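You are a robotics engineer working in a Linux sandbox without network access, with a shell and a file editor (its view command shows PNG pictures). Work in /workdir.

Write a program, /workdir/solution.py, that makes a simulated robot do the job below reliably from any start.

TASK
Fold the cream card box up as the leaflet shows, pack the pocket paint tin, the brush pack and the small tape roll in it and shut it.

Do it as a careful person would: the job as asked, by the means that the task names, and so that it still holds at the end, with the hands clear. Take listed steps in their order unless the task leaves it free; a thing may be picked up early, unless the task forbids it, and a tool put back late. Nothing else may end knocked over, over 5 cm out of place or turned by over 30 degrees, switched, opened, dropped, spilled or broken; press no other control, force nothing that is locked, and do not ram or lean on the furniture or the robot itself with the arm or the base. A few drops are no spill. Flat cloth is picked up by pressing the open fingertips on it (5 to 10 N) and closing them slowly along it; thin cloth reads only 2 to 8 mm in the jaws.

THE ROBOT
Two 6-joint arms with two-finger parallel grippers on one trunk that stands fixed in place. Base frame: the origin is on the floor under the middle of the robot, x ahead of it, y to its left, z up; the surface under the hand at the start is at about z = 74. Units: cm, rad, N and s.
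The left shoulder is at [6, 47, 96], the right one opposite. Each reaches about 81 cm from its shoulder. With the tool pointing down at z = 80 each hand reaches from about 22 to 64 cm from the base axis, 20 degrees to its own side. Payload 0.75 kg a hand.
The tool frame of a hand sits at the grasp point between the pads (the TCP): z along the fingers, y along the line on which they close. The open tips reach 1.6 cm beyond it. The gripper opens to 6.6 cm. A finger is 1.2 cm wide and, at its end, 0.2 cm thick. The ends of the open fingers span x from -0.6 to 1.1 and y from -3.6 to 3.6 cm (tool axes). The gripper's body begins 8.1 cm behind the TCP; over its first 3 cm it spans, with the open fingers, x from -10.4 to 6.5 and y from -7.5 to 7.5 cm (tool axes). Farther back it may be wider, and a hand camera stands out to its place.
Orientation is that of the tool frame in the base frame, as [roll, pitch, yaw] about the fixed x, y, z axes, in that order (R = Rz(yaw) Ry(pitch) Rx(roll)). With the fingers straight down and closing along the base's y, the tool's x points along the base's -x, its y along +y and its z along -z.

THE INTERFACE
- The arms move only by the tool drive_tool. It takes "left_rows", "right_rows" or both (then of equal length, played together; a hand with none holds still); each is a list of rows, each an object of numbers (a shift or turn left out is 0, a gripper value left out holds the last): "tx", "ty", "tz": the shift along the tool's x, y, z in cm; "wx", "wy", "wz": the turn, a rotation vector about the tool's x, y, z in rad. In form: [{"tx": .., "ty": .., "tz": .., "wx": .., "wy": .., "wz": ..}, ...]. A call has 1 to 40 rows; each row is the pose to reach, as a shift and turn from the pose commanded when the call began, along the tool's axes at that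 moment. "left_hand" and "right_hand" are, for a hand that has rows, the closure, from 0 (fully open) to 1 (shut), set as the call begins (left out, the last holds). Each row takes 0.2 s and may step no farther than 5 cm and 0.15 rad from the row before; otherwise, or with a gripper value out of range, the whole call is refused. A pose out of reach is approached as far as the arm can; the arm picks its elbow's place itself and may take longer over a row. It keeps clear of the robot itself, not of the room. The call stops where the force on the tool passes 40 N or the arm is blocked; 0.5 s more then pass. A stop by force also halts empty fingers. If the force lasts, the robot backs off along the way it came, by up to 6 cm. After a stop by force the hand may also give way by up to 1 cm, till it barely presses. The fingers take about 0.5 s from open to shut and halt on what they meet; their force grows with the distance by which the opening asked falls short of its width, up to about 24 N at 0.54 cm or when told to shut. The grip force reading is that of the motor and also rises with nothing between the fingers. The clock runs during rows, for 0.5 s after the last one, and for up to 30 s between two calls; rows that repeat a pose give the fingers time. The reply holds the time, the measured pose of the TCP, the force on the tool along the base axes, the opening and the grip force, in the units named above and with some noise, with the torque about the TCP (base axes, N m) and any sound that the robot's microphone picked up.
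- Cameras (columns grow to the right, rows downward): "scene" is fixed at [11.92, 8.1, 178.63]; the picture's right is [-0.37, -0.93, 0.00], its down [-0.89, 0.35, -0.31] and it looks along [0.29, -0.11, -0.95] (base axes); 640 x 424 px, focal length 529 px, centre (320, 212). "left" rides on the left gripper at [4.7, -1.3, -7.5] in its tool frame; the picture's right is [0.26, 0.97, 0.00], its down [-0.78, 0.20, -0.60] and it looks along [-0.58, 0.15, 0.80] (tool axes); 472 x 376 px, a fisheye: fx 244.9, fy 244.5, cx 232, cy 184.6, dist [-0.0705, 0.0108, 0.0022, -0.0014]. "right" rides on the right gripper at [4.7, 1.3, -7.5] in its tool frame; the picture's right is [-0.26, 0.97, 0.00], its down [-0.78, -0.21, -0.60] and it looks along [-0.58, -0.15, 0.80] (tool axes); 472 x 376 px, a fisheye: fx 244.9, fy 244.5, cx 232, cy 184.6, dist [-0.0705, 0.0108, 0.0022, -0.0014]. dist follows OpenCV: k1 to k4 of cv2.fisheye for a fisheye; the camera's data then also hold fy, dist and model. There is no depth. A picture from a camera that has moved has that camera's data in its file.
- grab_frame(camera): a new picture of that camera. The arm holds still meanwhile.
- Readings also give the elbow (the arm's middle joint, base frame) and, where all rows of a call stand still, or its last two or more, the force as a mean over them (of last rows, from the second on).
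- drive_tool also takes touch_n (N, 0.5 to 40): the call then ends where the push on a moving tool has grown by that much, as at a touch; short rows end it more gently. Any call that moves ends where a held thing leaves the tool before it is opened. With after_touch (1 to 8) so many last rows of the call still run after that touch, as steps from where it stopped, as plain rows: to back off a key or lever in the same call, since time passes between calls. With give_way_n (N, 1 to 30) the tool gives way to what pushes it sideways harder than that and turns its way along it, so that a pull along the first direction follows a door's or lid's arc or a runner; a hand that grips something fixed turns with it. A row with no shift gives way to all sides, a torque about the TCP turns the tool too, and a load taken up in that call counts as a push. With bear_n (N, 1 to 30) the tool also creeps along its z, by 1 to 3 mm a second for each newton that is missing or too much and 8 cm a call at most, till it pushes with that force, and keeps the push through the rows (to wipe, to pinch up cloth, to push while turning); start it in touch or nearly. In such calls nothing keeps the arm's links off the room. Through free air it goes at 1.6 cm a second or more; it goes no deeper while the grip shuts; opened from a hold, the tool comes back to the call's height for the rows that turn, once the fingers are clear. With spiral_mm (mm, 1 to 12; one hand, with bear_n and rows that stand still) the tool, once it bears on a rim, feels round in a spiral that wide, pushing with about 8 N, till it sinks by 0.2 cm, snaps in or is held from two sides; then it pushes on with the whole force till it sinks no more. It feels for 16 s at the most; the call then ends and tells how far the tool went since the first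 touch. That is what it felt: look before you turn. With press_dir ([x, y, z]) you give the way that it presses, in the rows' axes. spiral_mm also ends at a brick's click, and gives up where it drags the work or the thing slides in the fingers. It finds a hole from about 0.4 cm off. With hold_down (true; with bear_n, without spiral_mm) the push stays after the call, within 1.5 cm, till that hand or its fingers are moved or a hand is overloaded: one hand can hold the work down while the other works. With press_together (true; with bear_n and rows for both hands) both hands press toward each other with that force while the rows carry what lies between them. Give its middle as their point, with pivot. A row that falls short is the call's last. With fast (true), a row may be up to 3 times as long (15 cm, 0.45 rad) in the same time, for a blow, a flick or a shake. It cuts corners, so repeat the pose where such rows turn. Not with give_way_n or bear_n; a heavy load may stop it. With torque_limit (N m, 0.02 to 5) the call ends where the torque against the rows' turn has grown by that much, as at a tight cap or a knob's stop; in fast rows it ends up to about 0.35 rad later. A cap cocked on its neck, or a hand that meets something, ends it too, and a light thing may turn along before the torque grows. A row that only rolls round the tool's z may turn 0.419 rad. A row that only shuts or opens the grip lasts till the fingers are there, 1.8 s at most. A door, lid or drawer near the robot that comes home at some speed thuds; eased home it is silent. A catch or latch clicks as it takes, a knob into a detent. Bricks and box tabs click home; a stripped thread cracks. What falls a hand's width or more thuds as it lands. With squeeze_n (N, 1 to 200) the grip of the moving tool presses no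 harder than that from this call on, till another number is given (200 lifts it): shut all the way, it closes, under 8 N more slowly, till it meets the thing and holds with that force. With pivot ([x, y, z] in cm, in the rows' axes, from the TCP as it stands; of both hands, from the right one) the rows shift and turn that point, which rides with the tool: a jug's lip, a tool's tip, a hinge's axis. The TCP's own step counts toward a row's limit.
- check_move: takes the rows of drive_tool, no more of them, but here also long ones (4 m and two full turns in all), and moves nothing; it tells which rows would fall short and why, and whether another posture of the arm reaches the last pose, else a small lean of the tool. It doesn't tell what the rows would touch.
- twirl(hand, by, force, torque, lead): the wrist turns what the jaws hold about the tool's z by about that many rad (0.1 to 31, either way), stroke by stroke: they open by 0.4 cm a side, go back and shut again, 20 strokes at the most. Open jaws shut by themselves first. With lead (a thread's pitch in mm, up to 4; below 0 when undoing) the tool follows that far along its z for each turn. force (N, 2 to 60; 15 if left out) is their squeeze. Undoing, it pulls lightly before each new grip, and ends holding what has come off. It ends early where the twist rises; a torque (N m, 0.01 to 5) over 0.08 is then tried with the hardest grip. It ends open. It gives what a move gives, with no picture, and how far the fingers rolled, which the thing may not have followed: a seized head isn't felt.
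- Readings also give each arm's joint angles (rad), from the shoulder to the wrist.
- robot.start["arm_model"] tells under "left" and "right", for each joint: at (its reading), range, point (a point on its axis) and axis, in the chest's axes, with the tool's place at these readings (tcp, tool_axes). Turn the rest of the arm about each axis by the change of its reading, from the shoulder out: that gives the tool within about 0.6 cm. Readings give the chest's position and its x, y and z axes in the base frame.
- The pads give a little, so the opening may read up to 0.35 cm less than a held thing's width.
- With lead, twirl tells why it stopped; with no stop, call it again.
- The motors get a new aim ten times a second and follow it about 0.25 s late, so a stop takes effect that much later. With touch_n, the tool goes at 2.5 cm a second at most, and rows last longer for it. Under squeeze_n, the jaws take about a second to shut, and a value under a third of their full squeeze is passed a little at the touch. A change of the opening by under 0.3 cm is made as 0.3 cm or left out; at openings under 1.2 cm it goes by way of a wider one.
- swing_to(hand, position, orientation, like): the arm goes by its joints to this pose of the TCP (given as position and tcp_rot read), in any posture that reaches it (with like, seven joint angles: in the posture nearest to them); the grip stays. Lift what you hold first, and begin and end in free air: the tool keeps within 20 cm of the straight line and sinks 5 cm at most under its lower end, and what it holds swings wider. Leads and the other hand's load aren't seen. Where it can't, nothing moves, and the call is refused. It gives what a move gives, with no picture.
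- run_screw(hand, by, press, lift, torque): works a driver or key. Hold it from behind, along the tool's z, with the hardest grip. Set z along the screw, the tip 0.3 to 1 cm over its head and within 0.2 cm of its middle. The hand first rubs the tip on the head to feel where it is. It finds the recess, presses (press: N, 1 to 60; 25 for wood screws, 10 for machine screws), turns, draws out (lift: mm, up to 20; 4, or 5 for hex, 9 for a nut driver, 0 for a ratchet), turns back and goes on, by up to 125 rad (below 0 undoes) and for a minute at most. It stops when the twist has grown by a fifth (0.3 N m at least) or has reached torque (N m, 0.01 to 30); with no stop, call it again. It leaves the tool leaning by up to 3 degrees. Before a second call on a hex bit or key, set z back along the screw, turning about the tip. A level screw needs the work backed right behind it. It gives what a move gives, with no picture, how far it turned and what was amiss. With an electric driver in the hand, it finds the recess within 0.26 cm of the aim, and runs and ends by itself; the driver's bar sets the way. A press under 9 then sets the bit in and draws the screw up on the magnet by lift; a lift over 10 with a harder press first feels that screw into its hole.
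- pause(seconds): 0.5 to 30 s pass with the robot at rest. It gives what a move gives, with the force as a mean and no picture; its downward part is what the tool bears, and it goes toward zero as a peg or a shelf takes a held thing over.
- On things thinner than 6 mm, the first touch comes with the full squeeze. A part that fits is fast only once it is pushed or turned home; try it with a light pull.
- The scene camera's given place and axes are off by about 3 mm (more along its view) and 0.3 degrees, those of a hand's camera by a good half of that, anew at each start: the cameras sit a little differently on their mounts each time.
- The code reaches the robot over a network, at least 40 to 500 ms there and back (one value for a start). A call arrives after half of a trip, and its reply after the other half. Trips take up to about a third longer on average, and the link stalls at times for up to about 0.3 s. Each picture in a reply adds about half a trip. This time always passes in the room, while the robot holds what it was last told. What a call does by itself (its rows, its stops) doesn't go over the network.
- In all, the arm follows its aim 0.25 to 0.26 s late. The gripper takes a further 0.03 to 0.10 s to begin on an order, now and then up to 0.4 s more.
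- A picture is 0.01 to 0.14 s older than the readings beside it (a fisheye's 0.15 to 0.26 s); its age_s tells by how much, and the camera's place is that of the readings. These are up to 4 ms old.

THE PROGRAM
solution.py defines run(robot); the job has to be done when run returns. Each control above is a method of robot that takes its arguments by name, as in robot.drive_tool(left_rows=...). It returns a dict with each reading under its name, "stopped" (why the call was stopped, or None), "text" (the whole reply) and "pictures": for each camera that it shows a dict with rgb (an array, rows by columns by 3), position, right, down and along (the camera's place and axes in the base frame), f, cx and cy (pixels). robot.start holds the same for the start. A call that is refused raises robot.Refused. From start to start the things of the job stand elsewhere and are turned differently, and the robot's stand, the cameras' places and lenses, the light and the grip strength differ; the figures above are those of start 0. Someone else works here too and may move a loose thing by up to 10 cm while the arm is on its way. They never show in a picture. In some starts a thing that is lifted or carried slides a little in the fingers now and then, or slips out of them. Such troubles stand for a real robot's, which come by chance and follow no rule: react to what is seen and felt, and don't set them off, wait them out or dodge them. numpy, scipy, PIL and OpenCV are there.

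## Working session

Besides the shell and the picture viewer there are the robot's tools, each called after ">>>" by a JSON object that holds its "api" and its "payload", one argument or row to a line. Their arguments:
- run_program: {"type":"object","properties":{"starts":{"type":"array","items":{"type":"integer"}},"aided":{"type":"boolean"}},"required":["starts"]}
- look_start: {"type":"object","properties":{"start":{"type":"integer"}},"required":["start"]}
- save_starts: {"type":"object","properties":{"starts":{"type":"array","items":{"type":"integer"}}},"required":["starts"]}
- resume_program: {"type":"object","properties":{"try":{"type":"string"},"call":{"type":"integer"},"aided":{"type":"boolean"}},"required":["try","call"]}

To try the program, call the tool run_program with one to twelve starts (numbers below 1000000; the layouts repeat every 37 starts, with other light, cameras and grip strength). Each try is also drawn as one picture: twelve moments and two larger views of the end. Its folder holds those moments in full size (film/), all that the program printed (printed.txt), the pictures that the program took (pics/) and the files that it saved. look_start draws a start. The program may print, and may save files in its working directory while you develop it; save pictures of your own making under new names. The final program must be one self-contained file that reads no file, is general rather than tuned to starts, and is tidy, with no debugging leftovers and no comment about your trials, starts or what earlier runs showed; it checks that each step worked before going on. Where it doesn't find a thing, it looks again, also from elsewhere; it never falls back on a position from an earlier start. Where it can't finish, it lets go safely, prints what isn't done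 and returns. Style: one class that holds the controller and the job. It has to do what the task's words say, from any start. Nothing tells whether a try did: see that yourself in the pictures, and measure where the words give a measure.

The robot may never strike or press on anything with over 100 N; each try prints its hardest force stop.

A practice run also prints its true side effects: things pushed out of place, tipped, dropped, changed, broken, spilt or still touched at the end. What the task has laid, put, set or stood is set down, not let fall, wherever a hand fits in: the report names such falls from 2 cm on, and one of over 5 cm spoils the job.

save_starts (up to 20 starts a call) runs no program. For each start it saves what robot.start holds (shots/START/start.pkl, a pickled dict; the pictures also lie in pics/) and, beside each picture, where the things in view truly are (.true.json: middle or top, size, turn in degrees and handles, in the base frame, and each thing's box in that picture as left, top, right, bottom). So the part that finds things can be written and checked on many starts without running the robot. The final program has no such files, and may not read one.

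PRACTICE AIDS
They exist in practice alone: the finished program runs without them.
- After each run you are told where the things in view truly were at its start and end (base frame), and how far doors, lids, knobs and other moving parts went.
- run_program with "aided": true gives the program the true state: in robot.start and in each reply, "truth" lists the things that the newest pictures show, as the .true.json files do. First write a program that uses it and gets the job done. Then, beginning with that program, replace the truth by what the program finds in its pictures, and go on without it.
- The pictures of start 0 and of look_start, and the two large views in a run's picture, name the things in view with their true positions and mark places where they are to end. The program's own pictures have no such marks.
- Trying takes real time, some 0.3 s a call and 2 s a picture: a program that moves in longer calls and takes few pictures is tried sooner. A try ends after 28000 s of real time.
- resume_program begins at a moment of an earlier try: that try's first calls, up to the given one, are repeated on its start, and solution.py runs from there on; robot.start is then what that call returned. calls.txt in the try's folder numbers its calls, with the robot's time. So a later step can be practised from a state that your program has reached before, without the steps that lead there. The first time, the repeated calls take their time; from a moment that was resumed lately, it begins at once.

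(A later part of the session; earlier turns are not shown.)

View /workdir/dev/a.png

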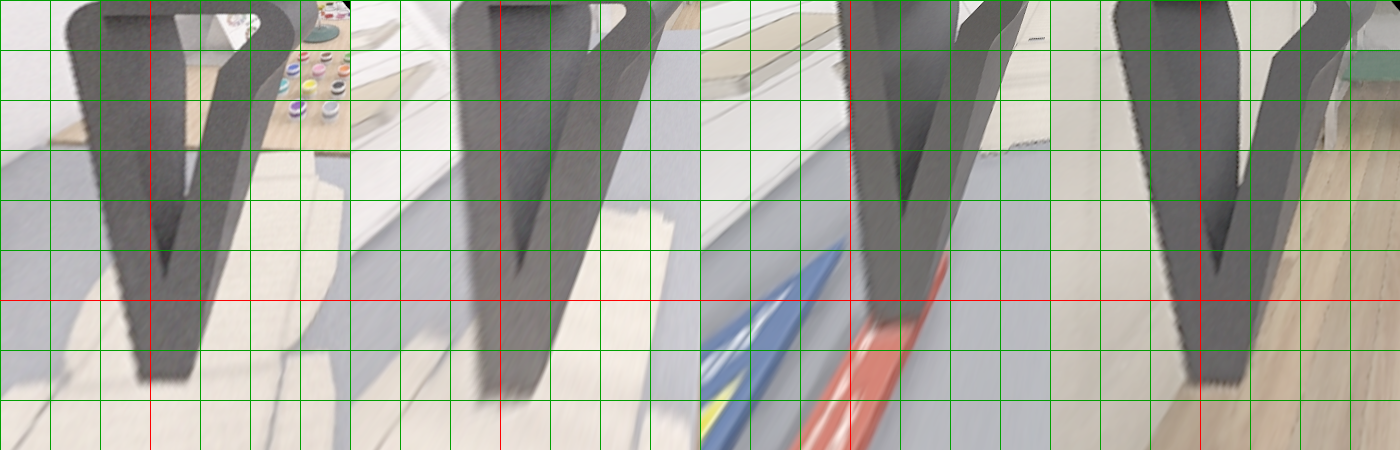

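```bash
cd /workdir; ls; ls dev runs; cat dev/ctl.py; cat dev/lib.py | head -60; cat solution.py
```

```text
dev
pics
runs
shots
solution.py
start0
dev:
__pycache__
a.png
cam.py
ctl.py
ident.py
ident2.py
ident3.py
kin.py
lg
lib.py
m0.png
m1.png
m2.png
mont.py
show.py

runs:
002_start1
003_start10
004_start13
005_start13
006_start13
007_start13
008_start13
009_start13
010_start13
011_start13
012_start13
013_start13
import numpy as np, cv2, pickle, json, os
from scipy.spatial.transform import Rotation as Rot
from cam import *
from kin import Kin
from lib import rpy,DOWN,Rx,Ry,Rz,rv,ex,A,H,tool
PLAY=A(3,17.5,9,4,5.5,5)*1e-3
STIFF=A(150,200,218,45,48,20)
class C:
    """poses are (tip, R); tip = point between the finger ends"""
    TIP=A(0.25,0,1.6)
    def __init__(s,robot,resume=None):
        s.r=robot; s.last=dict(robot.start); s.f=open('log.txt','w'); s.n=0; s.rec=[]
        if resume:
            st=pickle.load(open(resume,'rb')); s.__dict__.update(st)
        else:
            s.kin={h:Kin(robot.start,h) for h in H}
            s.aim={h:s.tcp(h) for h in H}; s.goal={h:s.meas(h) for h in H}; s.way={h:np.zeros(6) for h in H}; s.force={h:np.zeros(3) for h in H}
    def log(s,*a): print(*a,file=s.f,flush=True)
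    def tcp(s,h): return np.array(s.last[h+'_position']),rpy(s.last[h+'_tcp_rot'])
    def meas(s,h): p,R=s.tcp(h); return p+R@s.TIP,R
    def q(s,h): k=s.kin[h]; return k.ik(*s.tcp(h),np.array(s.last[h+'_joint angles'])[k.idx])[0]
    def truth(s):
        return {t['name'].replace('cream card box ',''):t for t in s.last.get('truth',[])}
    def ang(s):
        t=s.truth(); b=t.get('cream card box',{})
        return ' '.join(''.join(w[0] for w in n.split())+('d' if n=='lid' else '')+f"={v['now']:.0f}" for n,v in sorted(t.items()) if 'now' in v and abs(v['now'])>0.6)+f" B{b.get('centre')},{b.get('yaw')},{b.get('tilt')}".replace(' ','')
    def done(s,r,hs,tag=''):
        s.last={**s.last,**r}; r=s.last; s.n+=1
        os.makedirs('st',exist_ok=True)
        pickle.dump({k:v for k,v in s.__dict__.items() if k not in('r','f','rec','last')}|{'last':{k:v for k,v in r.items() if k!='pictures'}},open(f'st/{s.n}.pkl','wb'))
        m=f"#{s.n} {tag}"
        for h in hs:
            p,R=s.meas(h); B=getattr(s,'B',np.eye(3)); O=getattr(s,'O',0)
            m+=f" {h[0]}{B.T@(p-O)} e{B.T@(p-s.goal[h][0])} F{(B.T@np.array(r[h+'_force'])).round().astype(int)} g{r[h+'_finger_gap']}"
        extra=[l for l in r['text'].split('\n') if not l.startswith(('t:','left_','right_','chest','left joints','right joints','taken'))]
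        s.log(' '.join(m.split()),s.ang(),*[e[:150] for e in extra])
    def path(s,ways,step=2.5,turn=.1,tag='',push={},free=True,wait=0,ramp=99,least=1,**k):
        n=max(len(w) for w in ways.values()); prev={h:s.goal[h] for h in ways}; seq={h:[] for h in ways}
        for i in range(n):
            m=least
            for h in ways:
                p,R=ways[h][min(i,len(ways[h])-1)]
                m=max(m,int(np.ceil(np.linalg.norm(p-prev[h][0])/step-1e-6)),int(np.ceil(np.linalg.norm(rv(prev[h][1].T@R))/turn-1e-6)))
            for h in ways:
                p,R=ways[h][min(i,len(ways[h])-1)]; p0,R0=prev[h]; w=rv(R0.T@R)
                seq[h]+=[(p0+(p-p0)*(j+1)/m,R0@ex(w*(j+1)/m)) for j in range(m)]; prev[h]=(np.array(p,float),R)
        aims={}; qs={}
        for h in ways:
            kin=s.kin[h]; q=s.q(h); Q=[q]
            for p,R in seq[h]:
                q,e=kin.ik(p-R@s.TIP,R,q); Q.append(q)
                if e>.3: s.log('  reach',h,p,round(e,1))
            way=s.way[h].copy(); ref=Q[0].copy(); out=[]
            for i in range(len(Q)):
                nx=Q[min(i+1,len(Q)-1)]; d=nx-ref; mv=np.abs(d)>A(1,1,1.5,3,3,5)*1e-3
                way[mv]=np.sign(d[mv]); ref[mv]=nx[mv]
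                J=kin.fk(Q[i],True)[2]; F=s.force[h]+(push.get(h,A(0,0,0))-s.force[h])*min(1,i/min(len(Q)-1,ramp))
                out.append(kin.fk(Q[i]+way*PLAY+J[:3].T@F/100/STIFF))
            aims[h]=out+[out[-1]]*wait; s.way[h]=way; s.force[h]=F; s.goal[h]=prev[h]; qs[h]=Q
        fine={h:[] for h in ways}; prev=dict(s.aim)
        for i in range(len(aims[h])):
            m=max(max(int(np.linalg.norm(aims[h][i][0]-prev[h][0])/4.8),int(np.linalg.norm(rv(prev[h][1].T@aims[h][i][1]))/.145)) for h in ways)+1
            for h in ways:
                p0,R0=prev[h]; p,R=prev[h]=aims[h][i]; w=rv(R0.T@R)
                fine[h]+=[(p0+(p-p0)*(j+1)/m,R0@ex(w*(j+1)/m)) for j in range(m)]
        aims=fine
        N=len(next(iter(aims.values())))
        for i in range(0,N,40):
            a={}
            for h in ways:
                p0,R0=s.aim[h]
                a[h+'_rows']=[dict(zip(['tx','ty','tz','wx','wy','wz'],map(float,np.r_[R0.T@(p-p0),rv(R0.T@R)]))) for p,R in aims[h][i:i+40]]
            r=s.r.drive_tool(**a,**k); s.last={**s.last,**r}
            for h in ways: s.aim[h]=aims[h][i:i+40][-1]
            if r['stopped']:
                for h in ways: s.aim[h]=s.tcp(h); s.way[h]=np.zeros(6)
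            elif free and i+40>=N:
                for h in ways:
                    if h in push: continue
                    kin=s.kin[h]; q=s.q(h); qa=kin.ik(*s.aim[h],q)[0]; e=qa-q-s.way[h]*PLAY
                    moved=np.abs(q-qs[h][0])>.003
                    s.aim[h]=kin.fk(qa-np.where(moved,.7,.3)*e)
            s.done(r,list(ways),tag)
            if r['stopped']: break
        return r
    def go(s,h,p,R=None,hand=None,F=None,**k):
        if R is None: R=s.goal[h][1]
        if hand is not None: k[h+'_hand']=hand
        if F is not None: k['push']={h:np.array(F,float)}
        return s.path({h:[(np.array(p,float),R)]},**k)
    def joints(s,h,dq):
        kin=s.kin[h]; qa=kin.ik(*s.aim[h],s.q(h))[0]; p0,R0=s.aim[h]; rows=[]
        for f in (.25,.5,.75,1,1,1,1):
            p,R=kin.fk(qa+f*dq); rows.append(dict(zip(['tx','ty','tz','wx','wy','wz'],map(float,np.r_[R0.T@(p-p0),rv(R0.T@R)]))))
        r=s.r.drive_tool(**{h+'_rows':rows}); s.aim[h]=(p,R); s.last={**s.last,**r}; s.n+=1
        q=s.q(h); J=kin.fk(q,True)[2]
        return qa+dq-q,-(J.T@np.r_[np.array(r[h+'_mean force'])/100,r[h+'_wrist_torque']]),q
    def rel(s,h,d,**k): return s.go(h,s.goal[h][0]+d,**k)
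    def pic(s,cam,name=None):
        r=s.r.grab_frame(camera=cam); s.done(r,[],'pic '+cam); c=r['pictures'][cam]
        cv2.imwrite(f'p{s.n:03d}{cam[0]}.png',c['rgb'][:,:,::-1] if cam=='scene' else c['rgb'][::-1,::-1,::-1])
        return c
    def box(s):
        b=s.truth()['cream card box']; s.O=A(b['centre'][0],b['centre'][1],74); s.B=Rz(b['yaw'])
    def P(s,u,v,w=0): return s.O+s.B@A(u,v,w)
    def T(s,*a): return s.B@tool(*a)
import numpy as np, cv2, pickle, json
from scipy.spatial.transform import Rotation as Rot
from cam import *
np.set_printoptions(precision=2,suppress=True,linewidth=200)
def rpy(r): return Rot.from_euler('xyz',r).as_matrix()
DOWN=np.diag([-1.,1,-1])
def Rx(d): return Rot.from_euler('x',d,degrees=True).as_matrix()
def Rz(d): return Rot.from_euler('z',d,degrees=True).as_matrix()
def Ry(d): return Rot.from_euler('y',d,degrees=True).as_matrix()
def rv(R): return Rot.from_matrix(R).as_rotvec()
def ex(w): return Rot.from_rotvec(w).as_matrix()
A=lambda *a: np.array(a,float)
H=('left','right')
class C:
    def __init__(s,robot,cmd=None):
        s.r=robot; s.last=robot.start; s.f=open('log.txt','w'); s.n=0; s.rec=[]
        s.cmd={h:s.meas(h) for h in H}
        if cmd: s.cmd=pickle.load(open(cmd,'rb'))
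    def log(s,*a): print(*a,file=s.f,flush=True)
    def meas(s,h): return np.array(s.last[h+'_position']),rpy(s.last[h+'_tcp_rot'])
    def truth(s):
        return {t['name'].replace('cream card box ',''):t for t in s.last.get('truth',[])}
    def ang(s):
        t=s.truth(); b=t.get('cream card box',{})
        return ' '.join(''.join(w[0] for w in n.split())+('d' if n=='lid' else '')+f"={v['now']:.0f}" for n,v in sorted(t.items()) if 'now' in v and abs(v['now'])>0.6)+f" box{b.get('centre')} y{b.get('yaw')} t{b.get('tilt')}"
    def done(s,r,hs,tag=''):
        s.last={**s.last,**r}; r=s.last; s.n+=1
        s.rec.append(({k:v for k,v in r.items() if k not in('pictures','text','arm_model')},dict(s.cmd),tag)); pickle.dump(s.rec,open('rec.pkl','wb'))
        pickle.dump(s.cmd,open(f'cmd{s.n}.pkl','wb'))
        m=f"#{s.n} {tag} t{r['t']}"
        for h in hs:
            p,R=s.meas(h); m+=f" {h[0]} p{p} e{p-s.cmd[h][0]} a{np.degrees(rv(R@s.cmd[h][1].T)).round(1)} F{np.array(r[h+'_force']).round(1)} g{r[h+'_finger_gap']}"
        extra=[l for l in r['text'].split('\n') if not l.startswith(('t:','left_','right_','chest','left joints','right joints'))]
        s.log(m,s.ang(),*[e[:150] for e in extra])
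    def path(s,ways,step=2.5,turn=.12,tag='',**k):
        """ways: {hand:[(p,R),...]} equal numbers of waypoints"""
        n=max(len(w) for w in ways.values()); seq={h:[] for h in ways}; prev={h:s.cmd[h] for h in ways}
        for i in range(n):
            m=1
            for h in ways:
                p,R=ways[h][min(i,len(ways[h])-1)]
                m=max(m,int(np.ceil(np.linalg.norm(p-prev[h][0])/step-1e-6)),int(np.ceil(np.linalg.norm(rv(prev[h][1].T@R))/turn-1e-6)))
            for h in ways:
                p,R=ways[h][min(i,len(ways[h])-1)]; p0,R0=prev[h]; w=rv(R0.T@R)
                seq[h]+=[(p0+(p-p0)*(j+1)/m,R0@ex(w*(j+1)/m)) for j in range(m)]; prev[h]=(np.array(p,float),R)
        N=len(next(iter(seq.values())))
        for i in range(0,N,40):
            a={}
            for h in ways:
                p0,R0=s.cmd[h]
                a[h+'_rows']=[dict(zip(['tx','ty','tz','wx','wy','wz'],map(float,np.r_[R0.T@(p-p0),rv(R0.T@R)]))) for p,R in seq[h][i:i+40]]
            r=s.r.drive_tool(**a,**k)
            for h in ways: s.cmd[h]=seq[h][i:i+40][-1]
            s.done(r,list(ways),tag)
            if r['stopped']: break
        return r
    def go(s,h,p,R=None,hand=None,**k):
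        if R is None: R=s.cmd[h][1]
        if hand is not None: k[h+'_hand']=hand
        return s.path({h:[(np.array(p,float),R)]},**k)
import sys,time; sys.path.insert(0,'/workdir/dev')
from ctl import *
def run(robot):
    c=C(robot,'../011_start13/st/26.pkl'); c.box(); P=c.P
    R=c.B@Ry(-20)@Rx(25)@Rz(90)@DOWN; off=R@A(0,3.3,0); v=-5
    c.go('right',P(-15,-1,5)-off)
    c.go('right',P(-15,v,5)-off,R)
    c.go('right',P(-14.5,v,1.2)-off,R,step=1)
    c.go('right',P(-12,v,1.2)-off,step=.5)
    c.go('right',P(-10.5,v,2.8)-off,step=.5)
    for u,z,t in [(-7.2,3.3,0),(-7.2,3.3,0),(-7.2,3.3,5),(-7.2,3.3,25),(-7.2,3.3,25),(-5.6,3.2,0),(-5.6,3.2,5),(-5.6,3.2,25)]:
        c.go('right',P(u,v,z)-off,step=1,free=False)
        if t: c.done(robot.pause(seconds=t),[],'pause%d'%t)
        c.go('right',P(-13.5,v,2.5)-off,step=1.5,free=False,tag='back')
    c.done(robot.pause(seconds=20),[],'pause')
```

```bash
cd /workdir; cat dev/cam.py dev/kin.py dev/mont.py dev/show.py dev/lg; ls shots/13 shots/13/pics; cat shots/13/pics/000_scene.true.json | head -100
```

```text
import numpy as np, cv2, json, pickle
def loadpic(path):
    c=json.load(open(path+'.json'))
    for k in('position','right','down','along','dist'):
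        if k in c: c[k]=np.array(c[k])
    c['rgb']=cv2.imread(path+'.png')[:,:,::-1].copy()
    return c
def camR(c):
    R=np.stack([c['right'],c['down'],c['along']],1); u,_,v=np.linalg.svd(R); return u@v
def project(c,P):
    Q=(np.asarray(P,float)-c['position'])@camR(c)
    if c.get('model')=='fisheye':
        r=np.hypot(Q[...,0],Q[...,1])+1e-9; th=np.arctan2(r,Q[...,2]); k=c['dist']
        td=th*(1+k[0]*th**2+k[1]*th**4+k[2]*th**6+k[3]*th**8)
        return np.stack([c['cx']+c['f']*td*Q[...,0]/r,c['cy']+c['fy']*td*Q[...,1]/r],-1)
    return np.stack([c['cx']+c['f']*Q[...,0]/Q[...,2],c['cy']+c['f']*Q[...,1]/Q[...,2]],-1)
def rays(c,px):
    px=np.asarray(px,float)
    x=(px[...,0]-c['cx'])/c['f']; y=(px[...,1]-c['cy'])/c.get('fy',c['f'])
    if c.get('model')=='fisheye':
        td=np.hypot(x,y)+1e-9; th=td.copy(); k=c['dist']
        for _ in range(12): th=td/(1+k[0]*th**2+k[1]*th**4+k[2]*th**6+k[3]*th**8)
        d=np.stack([np.sin(th)*x/td,np.sin(th)*y/td,np.cos(th)],-1)
    else:
        d=np.stack([x,y,np.ones_like(x)],-1); d/=np.linalg.norm(d,axis=-1,keepdims=True)
    return d@camR(c).T
def onz(c,px,z):
    d=rays(c,px); return c['position']+d*((z-c['position'][2])/d[...,2])[...,None]
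def plane(c,o,a,b,na,nb):
    i,j=np.meshgrid(np.arange(na),np.arange(nb))
    P=np.asarray(o)+i[...,None]*np.asarray(a)+j[...,None]*np.asarray(b)
    px=project(c,P).astype(np.float32)
    return cv2.remap(c['rgb'],px[...,0],px[...,1],cv2.INTER_CUBIC)
def truth(s):
    th={}
    for c in ['scene','left','right']:
        for t in json.load(open(f'/workdir/shots/{s}/pics/000_{c}.true.json'))['things']: th[t['name'].replace('cream card box ','')]=t
    return th
import numpy as np
from scipy.spatial.transform import Rotation as Rot
def ax(a,t):
    K=np.array([[0,-a[2],a[1]],[a[2],0,-a[0]],[-a[1],a[0],0]]); return np.eye(3)+np.sin(t)*K+(1-np.cos(t))*K@K
class Kin:
    def __init__(s,start,h):
        m=start['arm_model'][h]; s.idx=[i for i,r in enumerate(m['range']) if r[1]>r[0]]
        s.q0=np.array(m['at'])[s.idx]; s.lim=np.array(m['range'])[s.idx]
        s.pt=np.array(m['point'])[s.idx]+[0,0,96]; a=np.array(m['axis'])[s.idx]; s.ax=a/np.linalg.norm(a,axis=1,keepdims=True)
        s.p0=np.array(m['tcp'])+[0,0,96]; s.R0=Rot.from_matrix(np.array(m['tool_axes']).T).as_matrix()
    def fk(s,q,jac=False):
        R=np.eye(3); t=np.zeros(3); P=[];Z=[]
        for i in range(6):
            P.append(R@s.pt[i]+t); Z.append(R@s.ax[i])
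            Ri=ax(s.ax[i],q[i]-s.q0[i]); t=t+R@(s.pt[i]-Ri@s.pt[i]); R=R@Ri
        p=R@s.p0+t; R=R@s.R0
        if not jac: return p,R
        P=np.array(P);Z=np.array(Z); return p,R,np.vstack([np.cross(Z,p-P).T,Z.T])
    def ik(s,p,R,q):
        q=np.array(q,float); W=np.r_[1,1,1,20,20,20]
        for _ in range(60):
            p1,R1,J=s.fk(q,True); e=np.r_[p-p1,Rot.from_matrix(R@R1.T).as_rotvec()]*W
            if np.linalg.norm(e)<1e-3: break
            J=J*W[:,None]; d=np.linalg.solve(J.T@J+0.3*np.eye(6),J.T@e); d*=min(1,.3/np.abs(d).max())
            q=np.clip(q+d,s.lim[:,0],s.lim[:,1])
        return q,np.linalg.norm(e)
import pickle,numpy as np,cv2,sys
def load(s):
    d=pickle.load(open(f'/workdir/shots/{s}/start.pkl','rb')); d.update(d['pictures']); return d
if __name__=='__main__':
    for k in range(3):
        ims=[]
        for s in range(k*6,k*6+6):
            d=load(s); im=d['scene']['rgb'][:,:,::-1].copy()
            im=cv2.resize(im,(640,424))
            cv2.putText(im,str(s),(5,25),0,0.9,(0,0,255),2); ims.append(im)
        cv2.imwrite(f'/workdir/dev/m{k}.png',np.vstack([np.hstack(ims[:3]),np.hstack(ims[3:])]))
    for s in range(20):
        d=load(s); c=d['scene']; print(s,c['position'],c['along'],c['f'],c['rgb'].shape,d['left']['rgb'].shape,d['left']['f'],d['left_position'],d['right_position'], d['arm_model']['left']['point'][1], d['chest position'])
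import sys,glob,cv2,numpy as np
d=sorted(glob.glob('/workdir/runs/0*'))[-1]
a=sys.argv[1:]
if a and a[0].startswith('@'): d=glob.glob('/workdir/runs/'+a.pop(0)[1:]+'*')[0]
fs=sorted(glob.glob(d+'/p[0-9]*.png'))
if a: fs=[f for f in fs if any(f.split('/')[-1][1:-4].lstrip('0').rstrip('lrs')==x or f[-5]==x for x in a)]
ims=[]
for f in fs[:16]:
    im=cv2.imread(f); im=cv2.resize(im,(int(im.shape[1]*376/im.shape[0]),376)); w=im.shape[1]; im=im[:,(w-472)//2:(w-472)//2+472].copy()
    cv2.putText(im,f.split('/')[-1][1:-4],(3,20),0,.7,(0,255,255),2); ims.append(im)
n=min(len(ims),4 if len(ims)>6 else 3)
while len(ims)%n: ims.append(ims[0]*0)
cv2.imwrite('/workdir/dev/a.png',np.vstack([np.hstack(ims[i:i+n]) for i in range(0,len(ims),n)]))
#!/bin/bash
d=$(ls -d /workdir/runs/0* | tail -1); date; echo $d; cat $d/log.txt | tail -n ${1:-100}
shots/13:
pics
start.pkl

shots/13/pics:
000_left.json
000_left.png
000_left.true.json
000_right.json
000_right.png
000_right.true.json
000_scene.json
000_scene.png
000_scene.true.json
{"time_s": 0.0, "things": [{"name": "cream card box", "centre": [39.9, 2.0, 74.1], "size": [17.3, 16.3, 0.3], "yaw": 0.0, "tilt": 0, "foot_top_z": [74.0, 74.3], "box": [243, 167, 316, 237]}, {"name": "pocket paint tin", "centre": [62.4, -29.0, 74.8], "size": [9.0, 4.6, 1.7], "yaw": -166.0, "tilt": 0, "foot_top_z": [74.0, 75.7], "box": [396, 100, 422, 137]}, {"name": "cream card box inside", "top": [39.9, 2.2, 74.3], "size": [14.6, 12.6], "yaw": 0.0}, {"name": "brush pack", "centre": [41.8, -26.2, 74.8], "size": [10.5, 3.4, 1.6], "yaw": 32.0, "tilt": 0, "foot_top_z": [74.0, 75.6], "box": [380, 174, 416, 219]}, {"name": "small tape roll", "centre": [28.0, -22.1, 74.9], "size": [5.1, 5.1, 1.8], "yaw": 157.0, "tilt": 0, "foot_top_z": [74.0, 75.8], "box": [369, 241, 392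, 264]}, {"name": "cream card box left side", "centre": [28.8, 2.1, 74.1], "moves": "turns", "axis": [0.0, 1.0, 0.0], "pivot": [31.2, 2.1, 74.1], "now": 0.0, "shut_open": [90.0, 0.0], "box": [243, 234, 311, 257]}, {"name": "cream card box front wall", "centre": [39.9, -8.6, 74.1], "moves": "turns", "axis": [-1.0, 0.0, 0.0], "pivot": [39.9, -6.1, 74.1], "now": -0.0, "shut_open": [90.0, 0.0], "box": [312, 167, 336, 238]}, {"name": "cream card box back wall", "centre": [39.9, 12.7, 74.1], "moves": "turns", "axis": [1.0, 0.0, 0.0], "pivot": [39.9, 10.2, 74.1], "now": -0.0, "shut_open": [90.0, 0.0], "box": [222, 192, 247, 234]}, {"name": "cream card box left front ear", "centre": [28.8, -8.7, 74.1], "handles": [[29.7, -10.9, 74.1]], "moves": "turns", "axis": [-1.0, 0.0, 0.0], "pivot": [28.7, -5.7, 74.1], "now": -0.0, "shut_open": [90.0, 0.0], "box": [310, 238, 336, 257]}, {"name": "cream card box left back ear", "centre": [28.8, 12.7, 74.1], "handles": [[29.8, 14.7, 74.1]], "moves": "turns", "axis": [1.0, 0.0, 0.0], "pivot": [28.7, 9.9, 74.1], "now": 0.0, "shut_open": [90.0, 0.0], "box": [219, 234, 244, 254]}, {"name": "cream card box wall top", "centre": [39.9, -11.4, 74.1], "moves": "turns", "axis": [-1.0, 0.0, 0.0], "pivot": [39.9, -11.0, 74.1], "now": -0.0, "shut_open": [90.0, 0.0], "box": [333, 169, 338, 237]}, {"name": "cream card box right side", "centre": [51.0, 2.0, 74.1], "moves": "turns", "axis": [0.0, -1.0, 0.0], "pivot": [48.5, 2.0, 74.1], "now": 0.0, "shut_open": [90.0, 0.0], "box": [288, 148, 315, 167]}, {"name": "cream card box inner wall", "centre": [39.9, -14.1, 74.1], "handles": [[39.8, -15.7, 74.1]], "moves": "turns", "axis": [-1.0, 0.0, 0.0], "pivot": [39.9, -11.7, 74.1], "now": 0.0, "shut_open": [90.0, 0.0], "box": [336, 169, 359, 237]}, {"name": "cream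 card box right front ear", "centre": [51.0, -8.7, 74.1], "handles": [[50.5, -11.0, 74.1]], "moves": "turns", "axis": [-1.0, 0.0, 0.0], "pivot": [51.1, -5.8, 74.1], "now": -0.0, "shut_open": [90.0, 0.0], "box": [314, 149, 339, 167]}, {"name": "cream card box right back ear", "centre": [51.0, 12.6, 74.1], "handles": [[50.6, 14.7, 74.1]], "moves": "turns", "axis": [1.0, 0.0, 0.0], "pivot": [51.1, 9.8, 74.1], "now": 0.0, "shut_open": [90.0, 0.0]}, {"name": "cream card box lid", "centre": [40.0, 22.8, 74.1], "moves": "turns", "axis": [1.0, 0.0, 0.0], "pivot": [39.9, 15.1, 74.1], "now": 0.0, "shut_open": [90.0, 0.0], "box": [158, 163, 225, 231]}]}
```

View /workdir/start0/pics/000_scene.png

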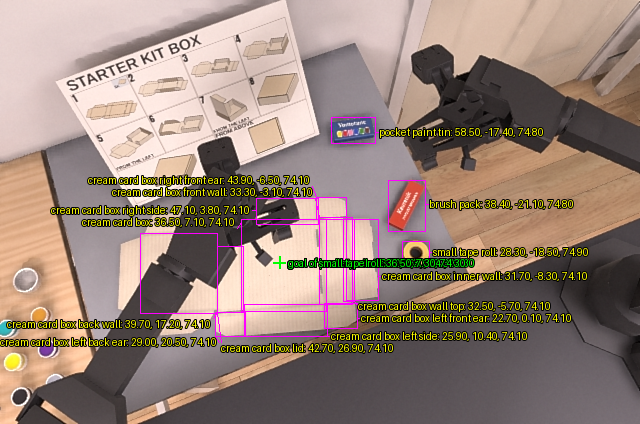

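```bash
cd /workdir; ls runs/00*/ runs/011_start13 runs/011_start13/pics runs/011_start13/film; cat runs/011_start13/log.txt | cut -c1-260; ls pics
```

```text
runs/002_start1/:
pics

runs/003_start10/:
calls.txt
film
film.png
pics
printed.txt
solution.py

runs/004_start13/:
calls.txt
cmd1.pkl
cmd10.pkl
cmd11.pkl
cmd12.pkl
cmd13.pkl
cmd14.pkl
cmd15.pkl
cmd16.pkl
cmd17.pkl
cmd18.pkl
cmd19.pkl
cmd2.pkl
cmd20.pkl
cmd21.pkl
cmd22.pkl
cmd23.pkl
cmd24.pkl
cmd25.pkl
cmd26.pkl
cmd27.pkl
cmd3.pkl
cmd4.pkl
cmd5.pkl
cmd6.pkl
cmd7.pkl
cmd8.pkl
cmd9.pkl
film
film.png
log.txt
pics
printed.txt
solution.py

runs/005_start13/:
film
film.png
log.txt
pics
printed.txt
solution.py

runs/006_start13/:
calls.txt
cmd1.pkl
cmd10.pkl
cmd11.pkl
cmd12.pkl
cmd13.pkl
cmd14.pkl
cmd15.pkl
cmd16.pkl
cmd17.pkl
cmd18.pkl
cmd19.pkl
cmd2.pkl
cmd20.pkl
cmd21.pkl
cmd22.pkl
cmd23.pkl
cmd24.pkl
cmd25.pkl
cmd26.pkl
cmd27.pkl
cmd28.pkl
cmd29.pkl
cmd3.pkl
cmd30.pkl
cmd31.pkl
cmd32.pkl
cmd33.pkl
cmd34.pkl
cmd35.pkl
cmd36.pkl
cmd37.pkl
cmd38.pkl
cmd39.pkl
cmd4.pkl
cmd40.pkl
cmd41.pkl
cmd42.pkl
cmd43.pkl
cmd44.pkl
cmd45.pkl
cmd46.pkl
cmd47.pkl
cmd48.pkl
cmd49.pkl
cmd5.pkl
cmd50.pkl
cmd51.pkl
cmd52.pkl
cmd53.pkl
cmd54.pkl
cmd55.pkl
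cmd56.pkl
cmd57.pkl
cmd58.pkl
cmd6.pkl
cmd7.pkl
cmd8.pkl
cmd9.pkl
film
film.png
log.txt
pics
printed.txt
rec.pkl
solution.py
start.pkl

runs/007_start13/:
calls.txt
film
film.png
log.txt
p008r.png
p009l.png
p016r.png
p017l.png
p018s.png
p023r.png
p024l.png
p025s.png
pics
printed.txt
solution.py
st

runs/008_start13/:
calls.txt
film
film.png
log.txt
p007r.png
p009r.png
p016r.png
p017l.png
p019r.png
p020l.png
p022r.png
p023l.png
p024s.png
pics
printed.txt
solution.py
st

runs/009_start13/:
calls.txt
film
film.png
log.txt
pics
printed.txt
solution.py
st

runs/011_start13:
calls.txt
film
film.png
log.txt
p010r.png
p014r.png
p018r.png
p022r.png
p024r.png
p026r.png
pics
printed.txt
solution.py
st

runs/011_start13/film:
00_0s.png
01_6s.png
02_13s.png
03_13s.png
04_19s.png
05_25s.png
06_31s.png
07_36s.png
08_42s.png
09_42s.png
10_50s.png
11_50s.png

runs/011_start13/pics:
000_left.json
000_left.png
000_right.json
000_right.png
000_scene.json
000_scene.png
013_right.json
013_right.png
018_right.json
018_right.png
023_right.json
023_right.png
029_right.json
029_right.png
031_right.json
031_right.png
034_right.json
034_right.png
#1 l[ 4.9 -1. 5.53] e[-0.1 -0. -0.47] F[ 2 -2 3] g0.0 B[39.9,2.0,74.1],0.0,0
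#2 l[ 5.01 -1.22 1.72] e[ 0.01 -0.22 0.22] F[-7 7 3] g0.0 B[39.9,2.0,74.1],0.0,0
#3 l[ 4.91 -1.01 0.44] e[-0.09 -0.01 0.14] F[-9 8 8] g0.0 B[40.0,1.9,74.1],0.0,0
#4 l[ 4.92 -1.04 0.37] e[-0.08 -0.04 0.07] F[ 13 -10 23] g0.0 B[40.0,1.9,74.1],0.0,0
#5 r[-11.43 -1.54 7.99] e[ 0.3 -0.54 -0.47] F[ -4 -10 1] g6.6 B[40.0,1.9,74.1],0.0,0
#6 r[-11.19 -1.14 1.22] e[-0.16 -0.14 -0.44] F[0 2 4] g6.6 B[40.0,1.9,74.1],0.0,0
#7 r[-11.01 -1.06 0.73] e[ 0.02 -0.06 -0.03] F[ 0 2 14] g6.6 B[40.0,1.9,74.1],0.0,0
#8 r[-10.73 -0.86 0.72] e[-0.4 0.14 -0.01] F[-10 -15 9] g6.6 B[40.0,1.9,74.1],0.0,0
#9 r[-10.55 -0.88 0.71] e[-0.22 0.12 -0.02] F[-16 -9 7] g6.6 B[40.0,2.0,74.1],0.0,0
#10 pic right B[40.0,2.0,74.1],0.0,0
#11 r[-10.54 -0.84 0.74] e[ 0.01 0.16 -0.16] F[-5 10 -2] g6.6 B[40.0,2.0,74.1],0.0,0
#12 r[-10.53 -0.94 0.78] e[ 0. 0.06 -0.38] F[-9 4 -6] g6.6 B[40.0,1.9,74.1],0.0,0
#13 r[-10.5 -1.09 0.79] e[ 0. -0.09 -0.63] F[-9 4 -6] g6.6 ls=1B[40.0,1.9,74.1],1.0,0
#14 pic right ls=1B[40.0,1.9,74.1],1.0,0
#15 r[-10.52 -1.22 0.9 ] e[-0.08 -0.22 -0.86] F[-7 6 -6] g6.6 ls=2B[40.0,1.9,74.1],1.0,0
#16 r[-10.47 -1.19 1.18] e[-0.17 -0.19 -1.08] F[-12 -2 -8] g6.6 ls=6B[40.0,1.9,74.1],1.0,0
#17 r[-10.43 -1.14 1.42] e[-0.39 -0.14 -1.48] F[-11 2 -8] g6.6 ls=8B[40.0,1.9,74.1],1.0,0
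#18 pic right ls=9B[40.0,1.9,74.1],1.0,0
#19 r[-10.31 -1.15 1.94] e[-0.66 -0.15 -1.63] F[-9 5 -8] g6.6 ls=15B[40.0,1.9,74.1],1.0,0
#20 r[-9.94 -1.14 2.87] e[-1.16 -0.14 -1.65] F[-12 1 -5] g6.6 ls=27B[40.0,1.9,74.1],1.0,0
#21 r[-9.24 -1. 3.86] e[-1.55 -0. -1.35] F[-19 -14 5] g6.6 ls=42B[40.0,2.0,74.1],1.0,0
#22 pic right ls=43B[40.0,2.0,74.1],1.0,0
#23 r[-8.26 0.25 4.51] e[-2.53 1.25 0.55] F[-24 -19 14] g6.6 ls=50B[40.5,2.6,74.1],-2.0,0
#24 pic right ls=50B[40.5,2.6,74.1],-2.0,0
#25 r[-9.02 -1.99 2.99] e[ 1.71 -0.99 -0.97] F[ 7 12 -4] g6.6 ls=26B[40.5,2.5,74.1],-2.0,0
#26 pic right ls=26B[40.5,2.5,74.1],-2.0,0
```

```bash
cd /workdir; python3 -c "
import cv2
im=cv2.imread('shots/0/pics/000_scene.png')[0:200,50:330]
cv2.imwrite('dev/a.png',cv2.resize(im,None,fx=4.5,fy=4.5,interpolation=cv2.INTER_CUBIC))"; cat runs/011_start13/solution.py; cat runs/013_start13/log.txt | cut -c1-200 | tail -30
```

```text
import sys,time; sys.path.insert(0,'/workdir/dev')
from ctl import *
def run(robot):
    c=C(robot); c.box(); P=c.P
    v=-1
    c.go('left',P(5,v,6),c.T(30,90,90),hand=1.0)
    c.go('left',P(5,v,1.5),step=1)
    c.go('left',P(5,v,0.3),step=.4,F=(0,0,-2))
    c.rel('left',A(0,0,0),F=(-3,0,-20),least=4)
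    R=c.B@Ry(-8)@Rx(8)@Rz(90)@DOWN; off=R@A(0,3.3,0)
    c.go('right',P(-15,v,8)-off,R)
    c.box()
    c.go('right',P(-14.3,v,1.2)-off,step=1)
    c.go('right',P(-14.3,v,0.3)-off,step=.4,F=(0,0,-1))
    z=c.meas('right')[0][2]+off[2]-74
    c.go('right',P(-13.6,v,z)-off,step=.3,F=(2,0,-1))
    c.go('right',P(-13.6,v,z)-off,least=5,F=(9,0,0))
    c.pic('right')
    u=(c.B.T@(c.meas('right')[0]+off-c.O))[0]; r=4.95; u+=r
    for a in [2,5,8,12,18,26,35,50,65]:
        t=np.radians(a)
        c.go('right',P(u-r*np.cos(t),v,z+r*np.sin(t))-off,step=.15,F=(9*np.cos(t),0,-6*np.sin(t)))
        if a in(8,26): c.pic('right')
    c.pic('right')
    c.go('right',P(-9,v,3.5)-off,step=.3)
    c.pic('right')
    c.go('right',P(-14,v,3.5)-off,step=.5)
    c.pic('right')
#27 r[-11.31 -1.4 5.94] e[ 0.59 -0.4 -0.19] F[-1 -1 -6] g6.6 ls=26B[40.5,2.5,74.1],-2.0,0
#28 r[-11.72 -4.9 6.15] e[0.18 0.1 0.02] F[ 2 9 -5] g6.6 ls=26B[40.5,2.5,74.1],-2.0,0
#29 r[-11.41 -4.81 2.6 ] e[-0.01 0.19 0.28] F[-3 -6 4] g6.6 ls=26B[40.4,2.5,74.1],-2.0,0
#30 r[-9.42 -4.69 2.31] e[-0.52 0.31 -0.02] F[-6 -7 5] g6.6 ls=33B[40.4,2.5,74.1],-2.0,0
#31 r[-7.69 -5.25 3.55] e[-0.29 -0.25 -0.38] F[-4 0 -8] g6.6 ls=58B[40.4,2.5,74.1],-2.0,0
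#32 r[-4.53 -4.92 4.28] e[-0.43 0.08 -0.15] F[-11 -9 2] g6.6 ls=122B[40.4,2.5,74.1],-2.0,0
#33 back r[-9.71 -5.16 3.59] e[ 0.69 -0.16 -0.04] F[ 4 8 -7] g6.6 ls=62B[40.4,2.5,74.1],-2.0,0
#34 r[-4.33 -4.95 4.55] e[-0.23 0.05 0.12] F[-10 -9 2] g6.6 ls=123B[40.4,2.5,74.1],-2.0,0
#35 back r[-9.72 -5.16 3.69] e[ 0.67 -0.16 0.06] F[ 4 9 -6] g6.6 ls=66B[40.4,2.5,74.1],-2.0,0
#36 r[-4.33 -4.99 4.46] e[-0.23 0.01 0.03] F[-11 -8 2] g6.6 ls=124B[40.4,2.5,74.1],-2.0,0
#37 pause5 ls=127B[40.4,2.5,74.1],-2.0,0
#38 back r[-9.75 -5.06 3.7 ] e[ 0.65 -0.06 0.07] F[ 4 9 -5] g6.6 ls=74B[40.4,2.5,74.1],-2.0,0
#39 r[-4.37 -4.96 4.43] e[-0.28 0.04 0.01] F[-9 -8 2] g6.6 ls=124B[40.4,2.5,74.1],-2.0,0
#40 pause25 ls=130B[40.3,2.5,74.1],-1.0,0
#41 back r[-9.79 -5. 3.8 ] e[ 0.61 -0. 0.17] F[ 4 8 -6] g6.6 ls=77B[40.3,2.5,74.1],-1.0,0
#42 r[-4.17 -5.03 4.65] e[-0.07 -0.03 0.22] F[-10 -8 2] g6.6 ls=125B[40.3,2.5,74.1],-1.0,0
#43 pause25 ls=130B[40.3,2.5,74.1],-1.0,0
#44 back r[-9.9 -5.28 3.85] e[ 0.5 -0.28 0.22] F[ 3 9 -5] g6.6 ls=77B[40.3,2.5,74.1],-1.0,0
#45 r[-3.39 -4.87 4.24] e[-0.89 0.13 -0.09] F[-15 -14 6] g6.6 lbe=-5 lfe=-5 ls=138B[40.3,2.5,74.1],-1.0,0
#46 back r[-9.91 -5.2 3.75] e[ 0.49 -0.2 0.12] F[ 4 9 -5] g6.6 lbe=-1 lfe=-1 ls=79B[40.3,2.5,74.1],-1.0,0
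#47 r[-3.44 -4.83 4.28] e[-0.94 0.17 -0.05] F[-16 -11 4] g6.6 lbe=-4 lfe=-4 ls=137B[40.3,2.5,74.1],-1.0,0
#48 pause5 lbe=-9 lfe=-9 ls=139B[40.3,2.5,74.1],-1.0,0
#49 back r[-9.88 -5.04 3.83] e[ 0.52 -0.04 0.2 ] F[ 4 9 -5] g6.6 lbe=-1 lfe=-1 ls=82B[40.3,2.5,74.1],-1.0,0
#50 r[-3.4 -4.84 4.27] e[-0.9 0.16 -0.06] F[-13 -8 4] g6.6 lbe=-5 lfe=-5 ls=137B[40.3,2.5,74.1],-1.0,0
#51 pause25 lbe=-13 lfe=-13 ls=141B[40.3,2.5,74.1],-1.0,0
#52 back r[-9.74 -5.08 3.83] e[ 0.66 -0.08 0.2 ] F[ 4 9 -6] g6.6 lbe=-1 lfe=-1 ls=84B[40.3,2.4,74.1],-1.0,0
#53 pause lbe=-1 lfe=-1 ls=84B[40.3,2.4,74.1],-1.0,0
```

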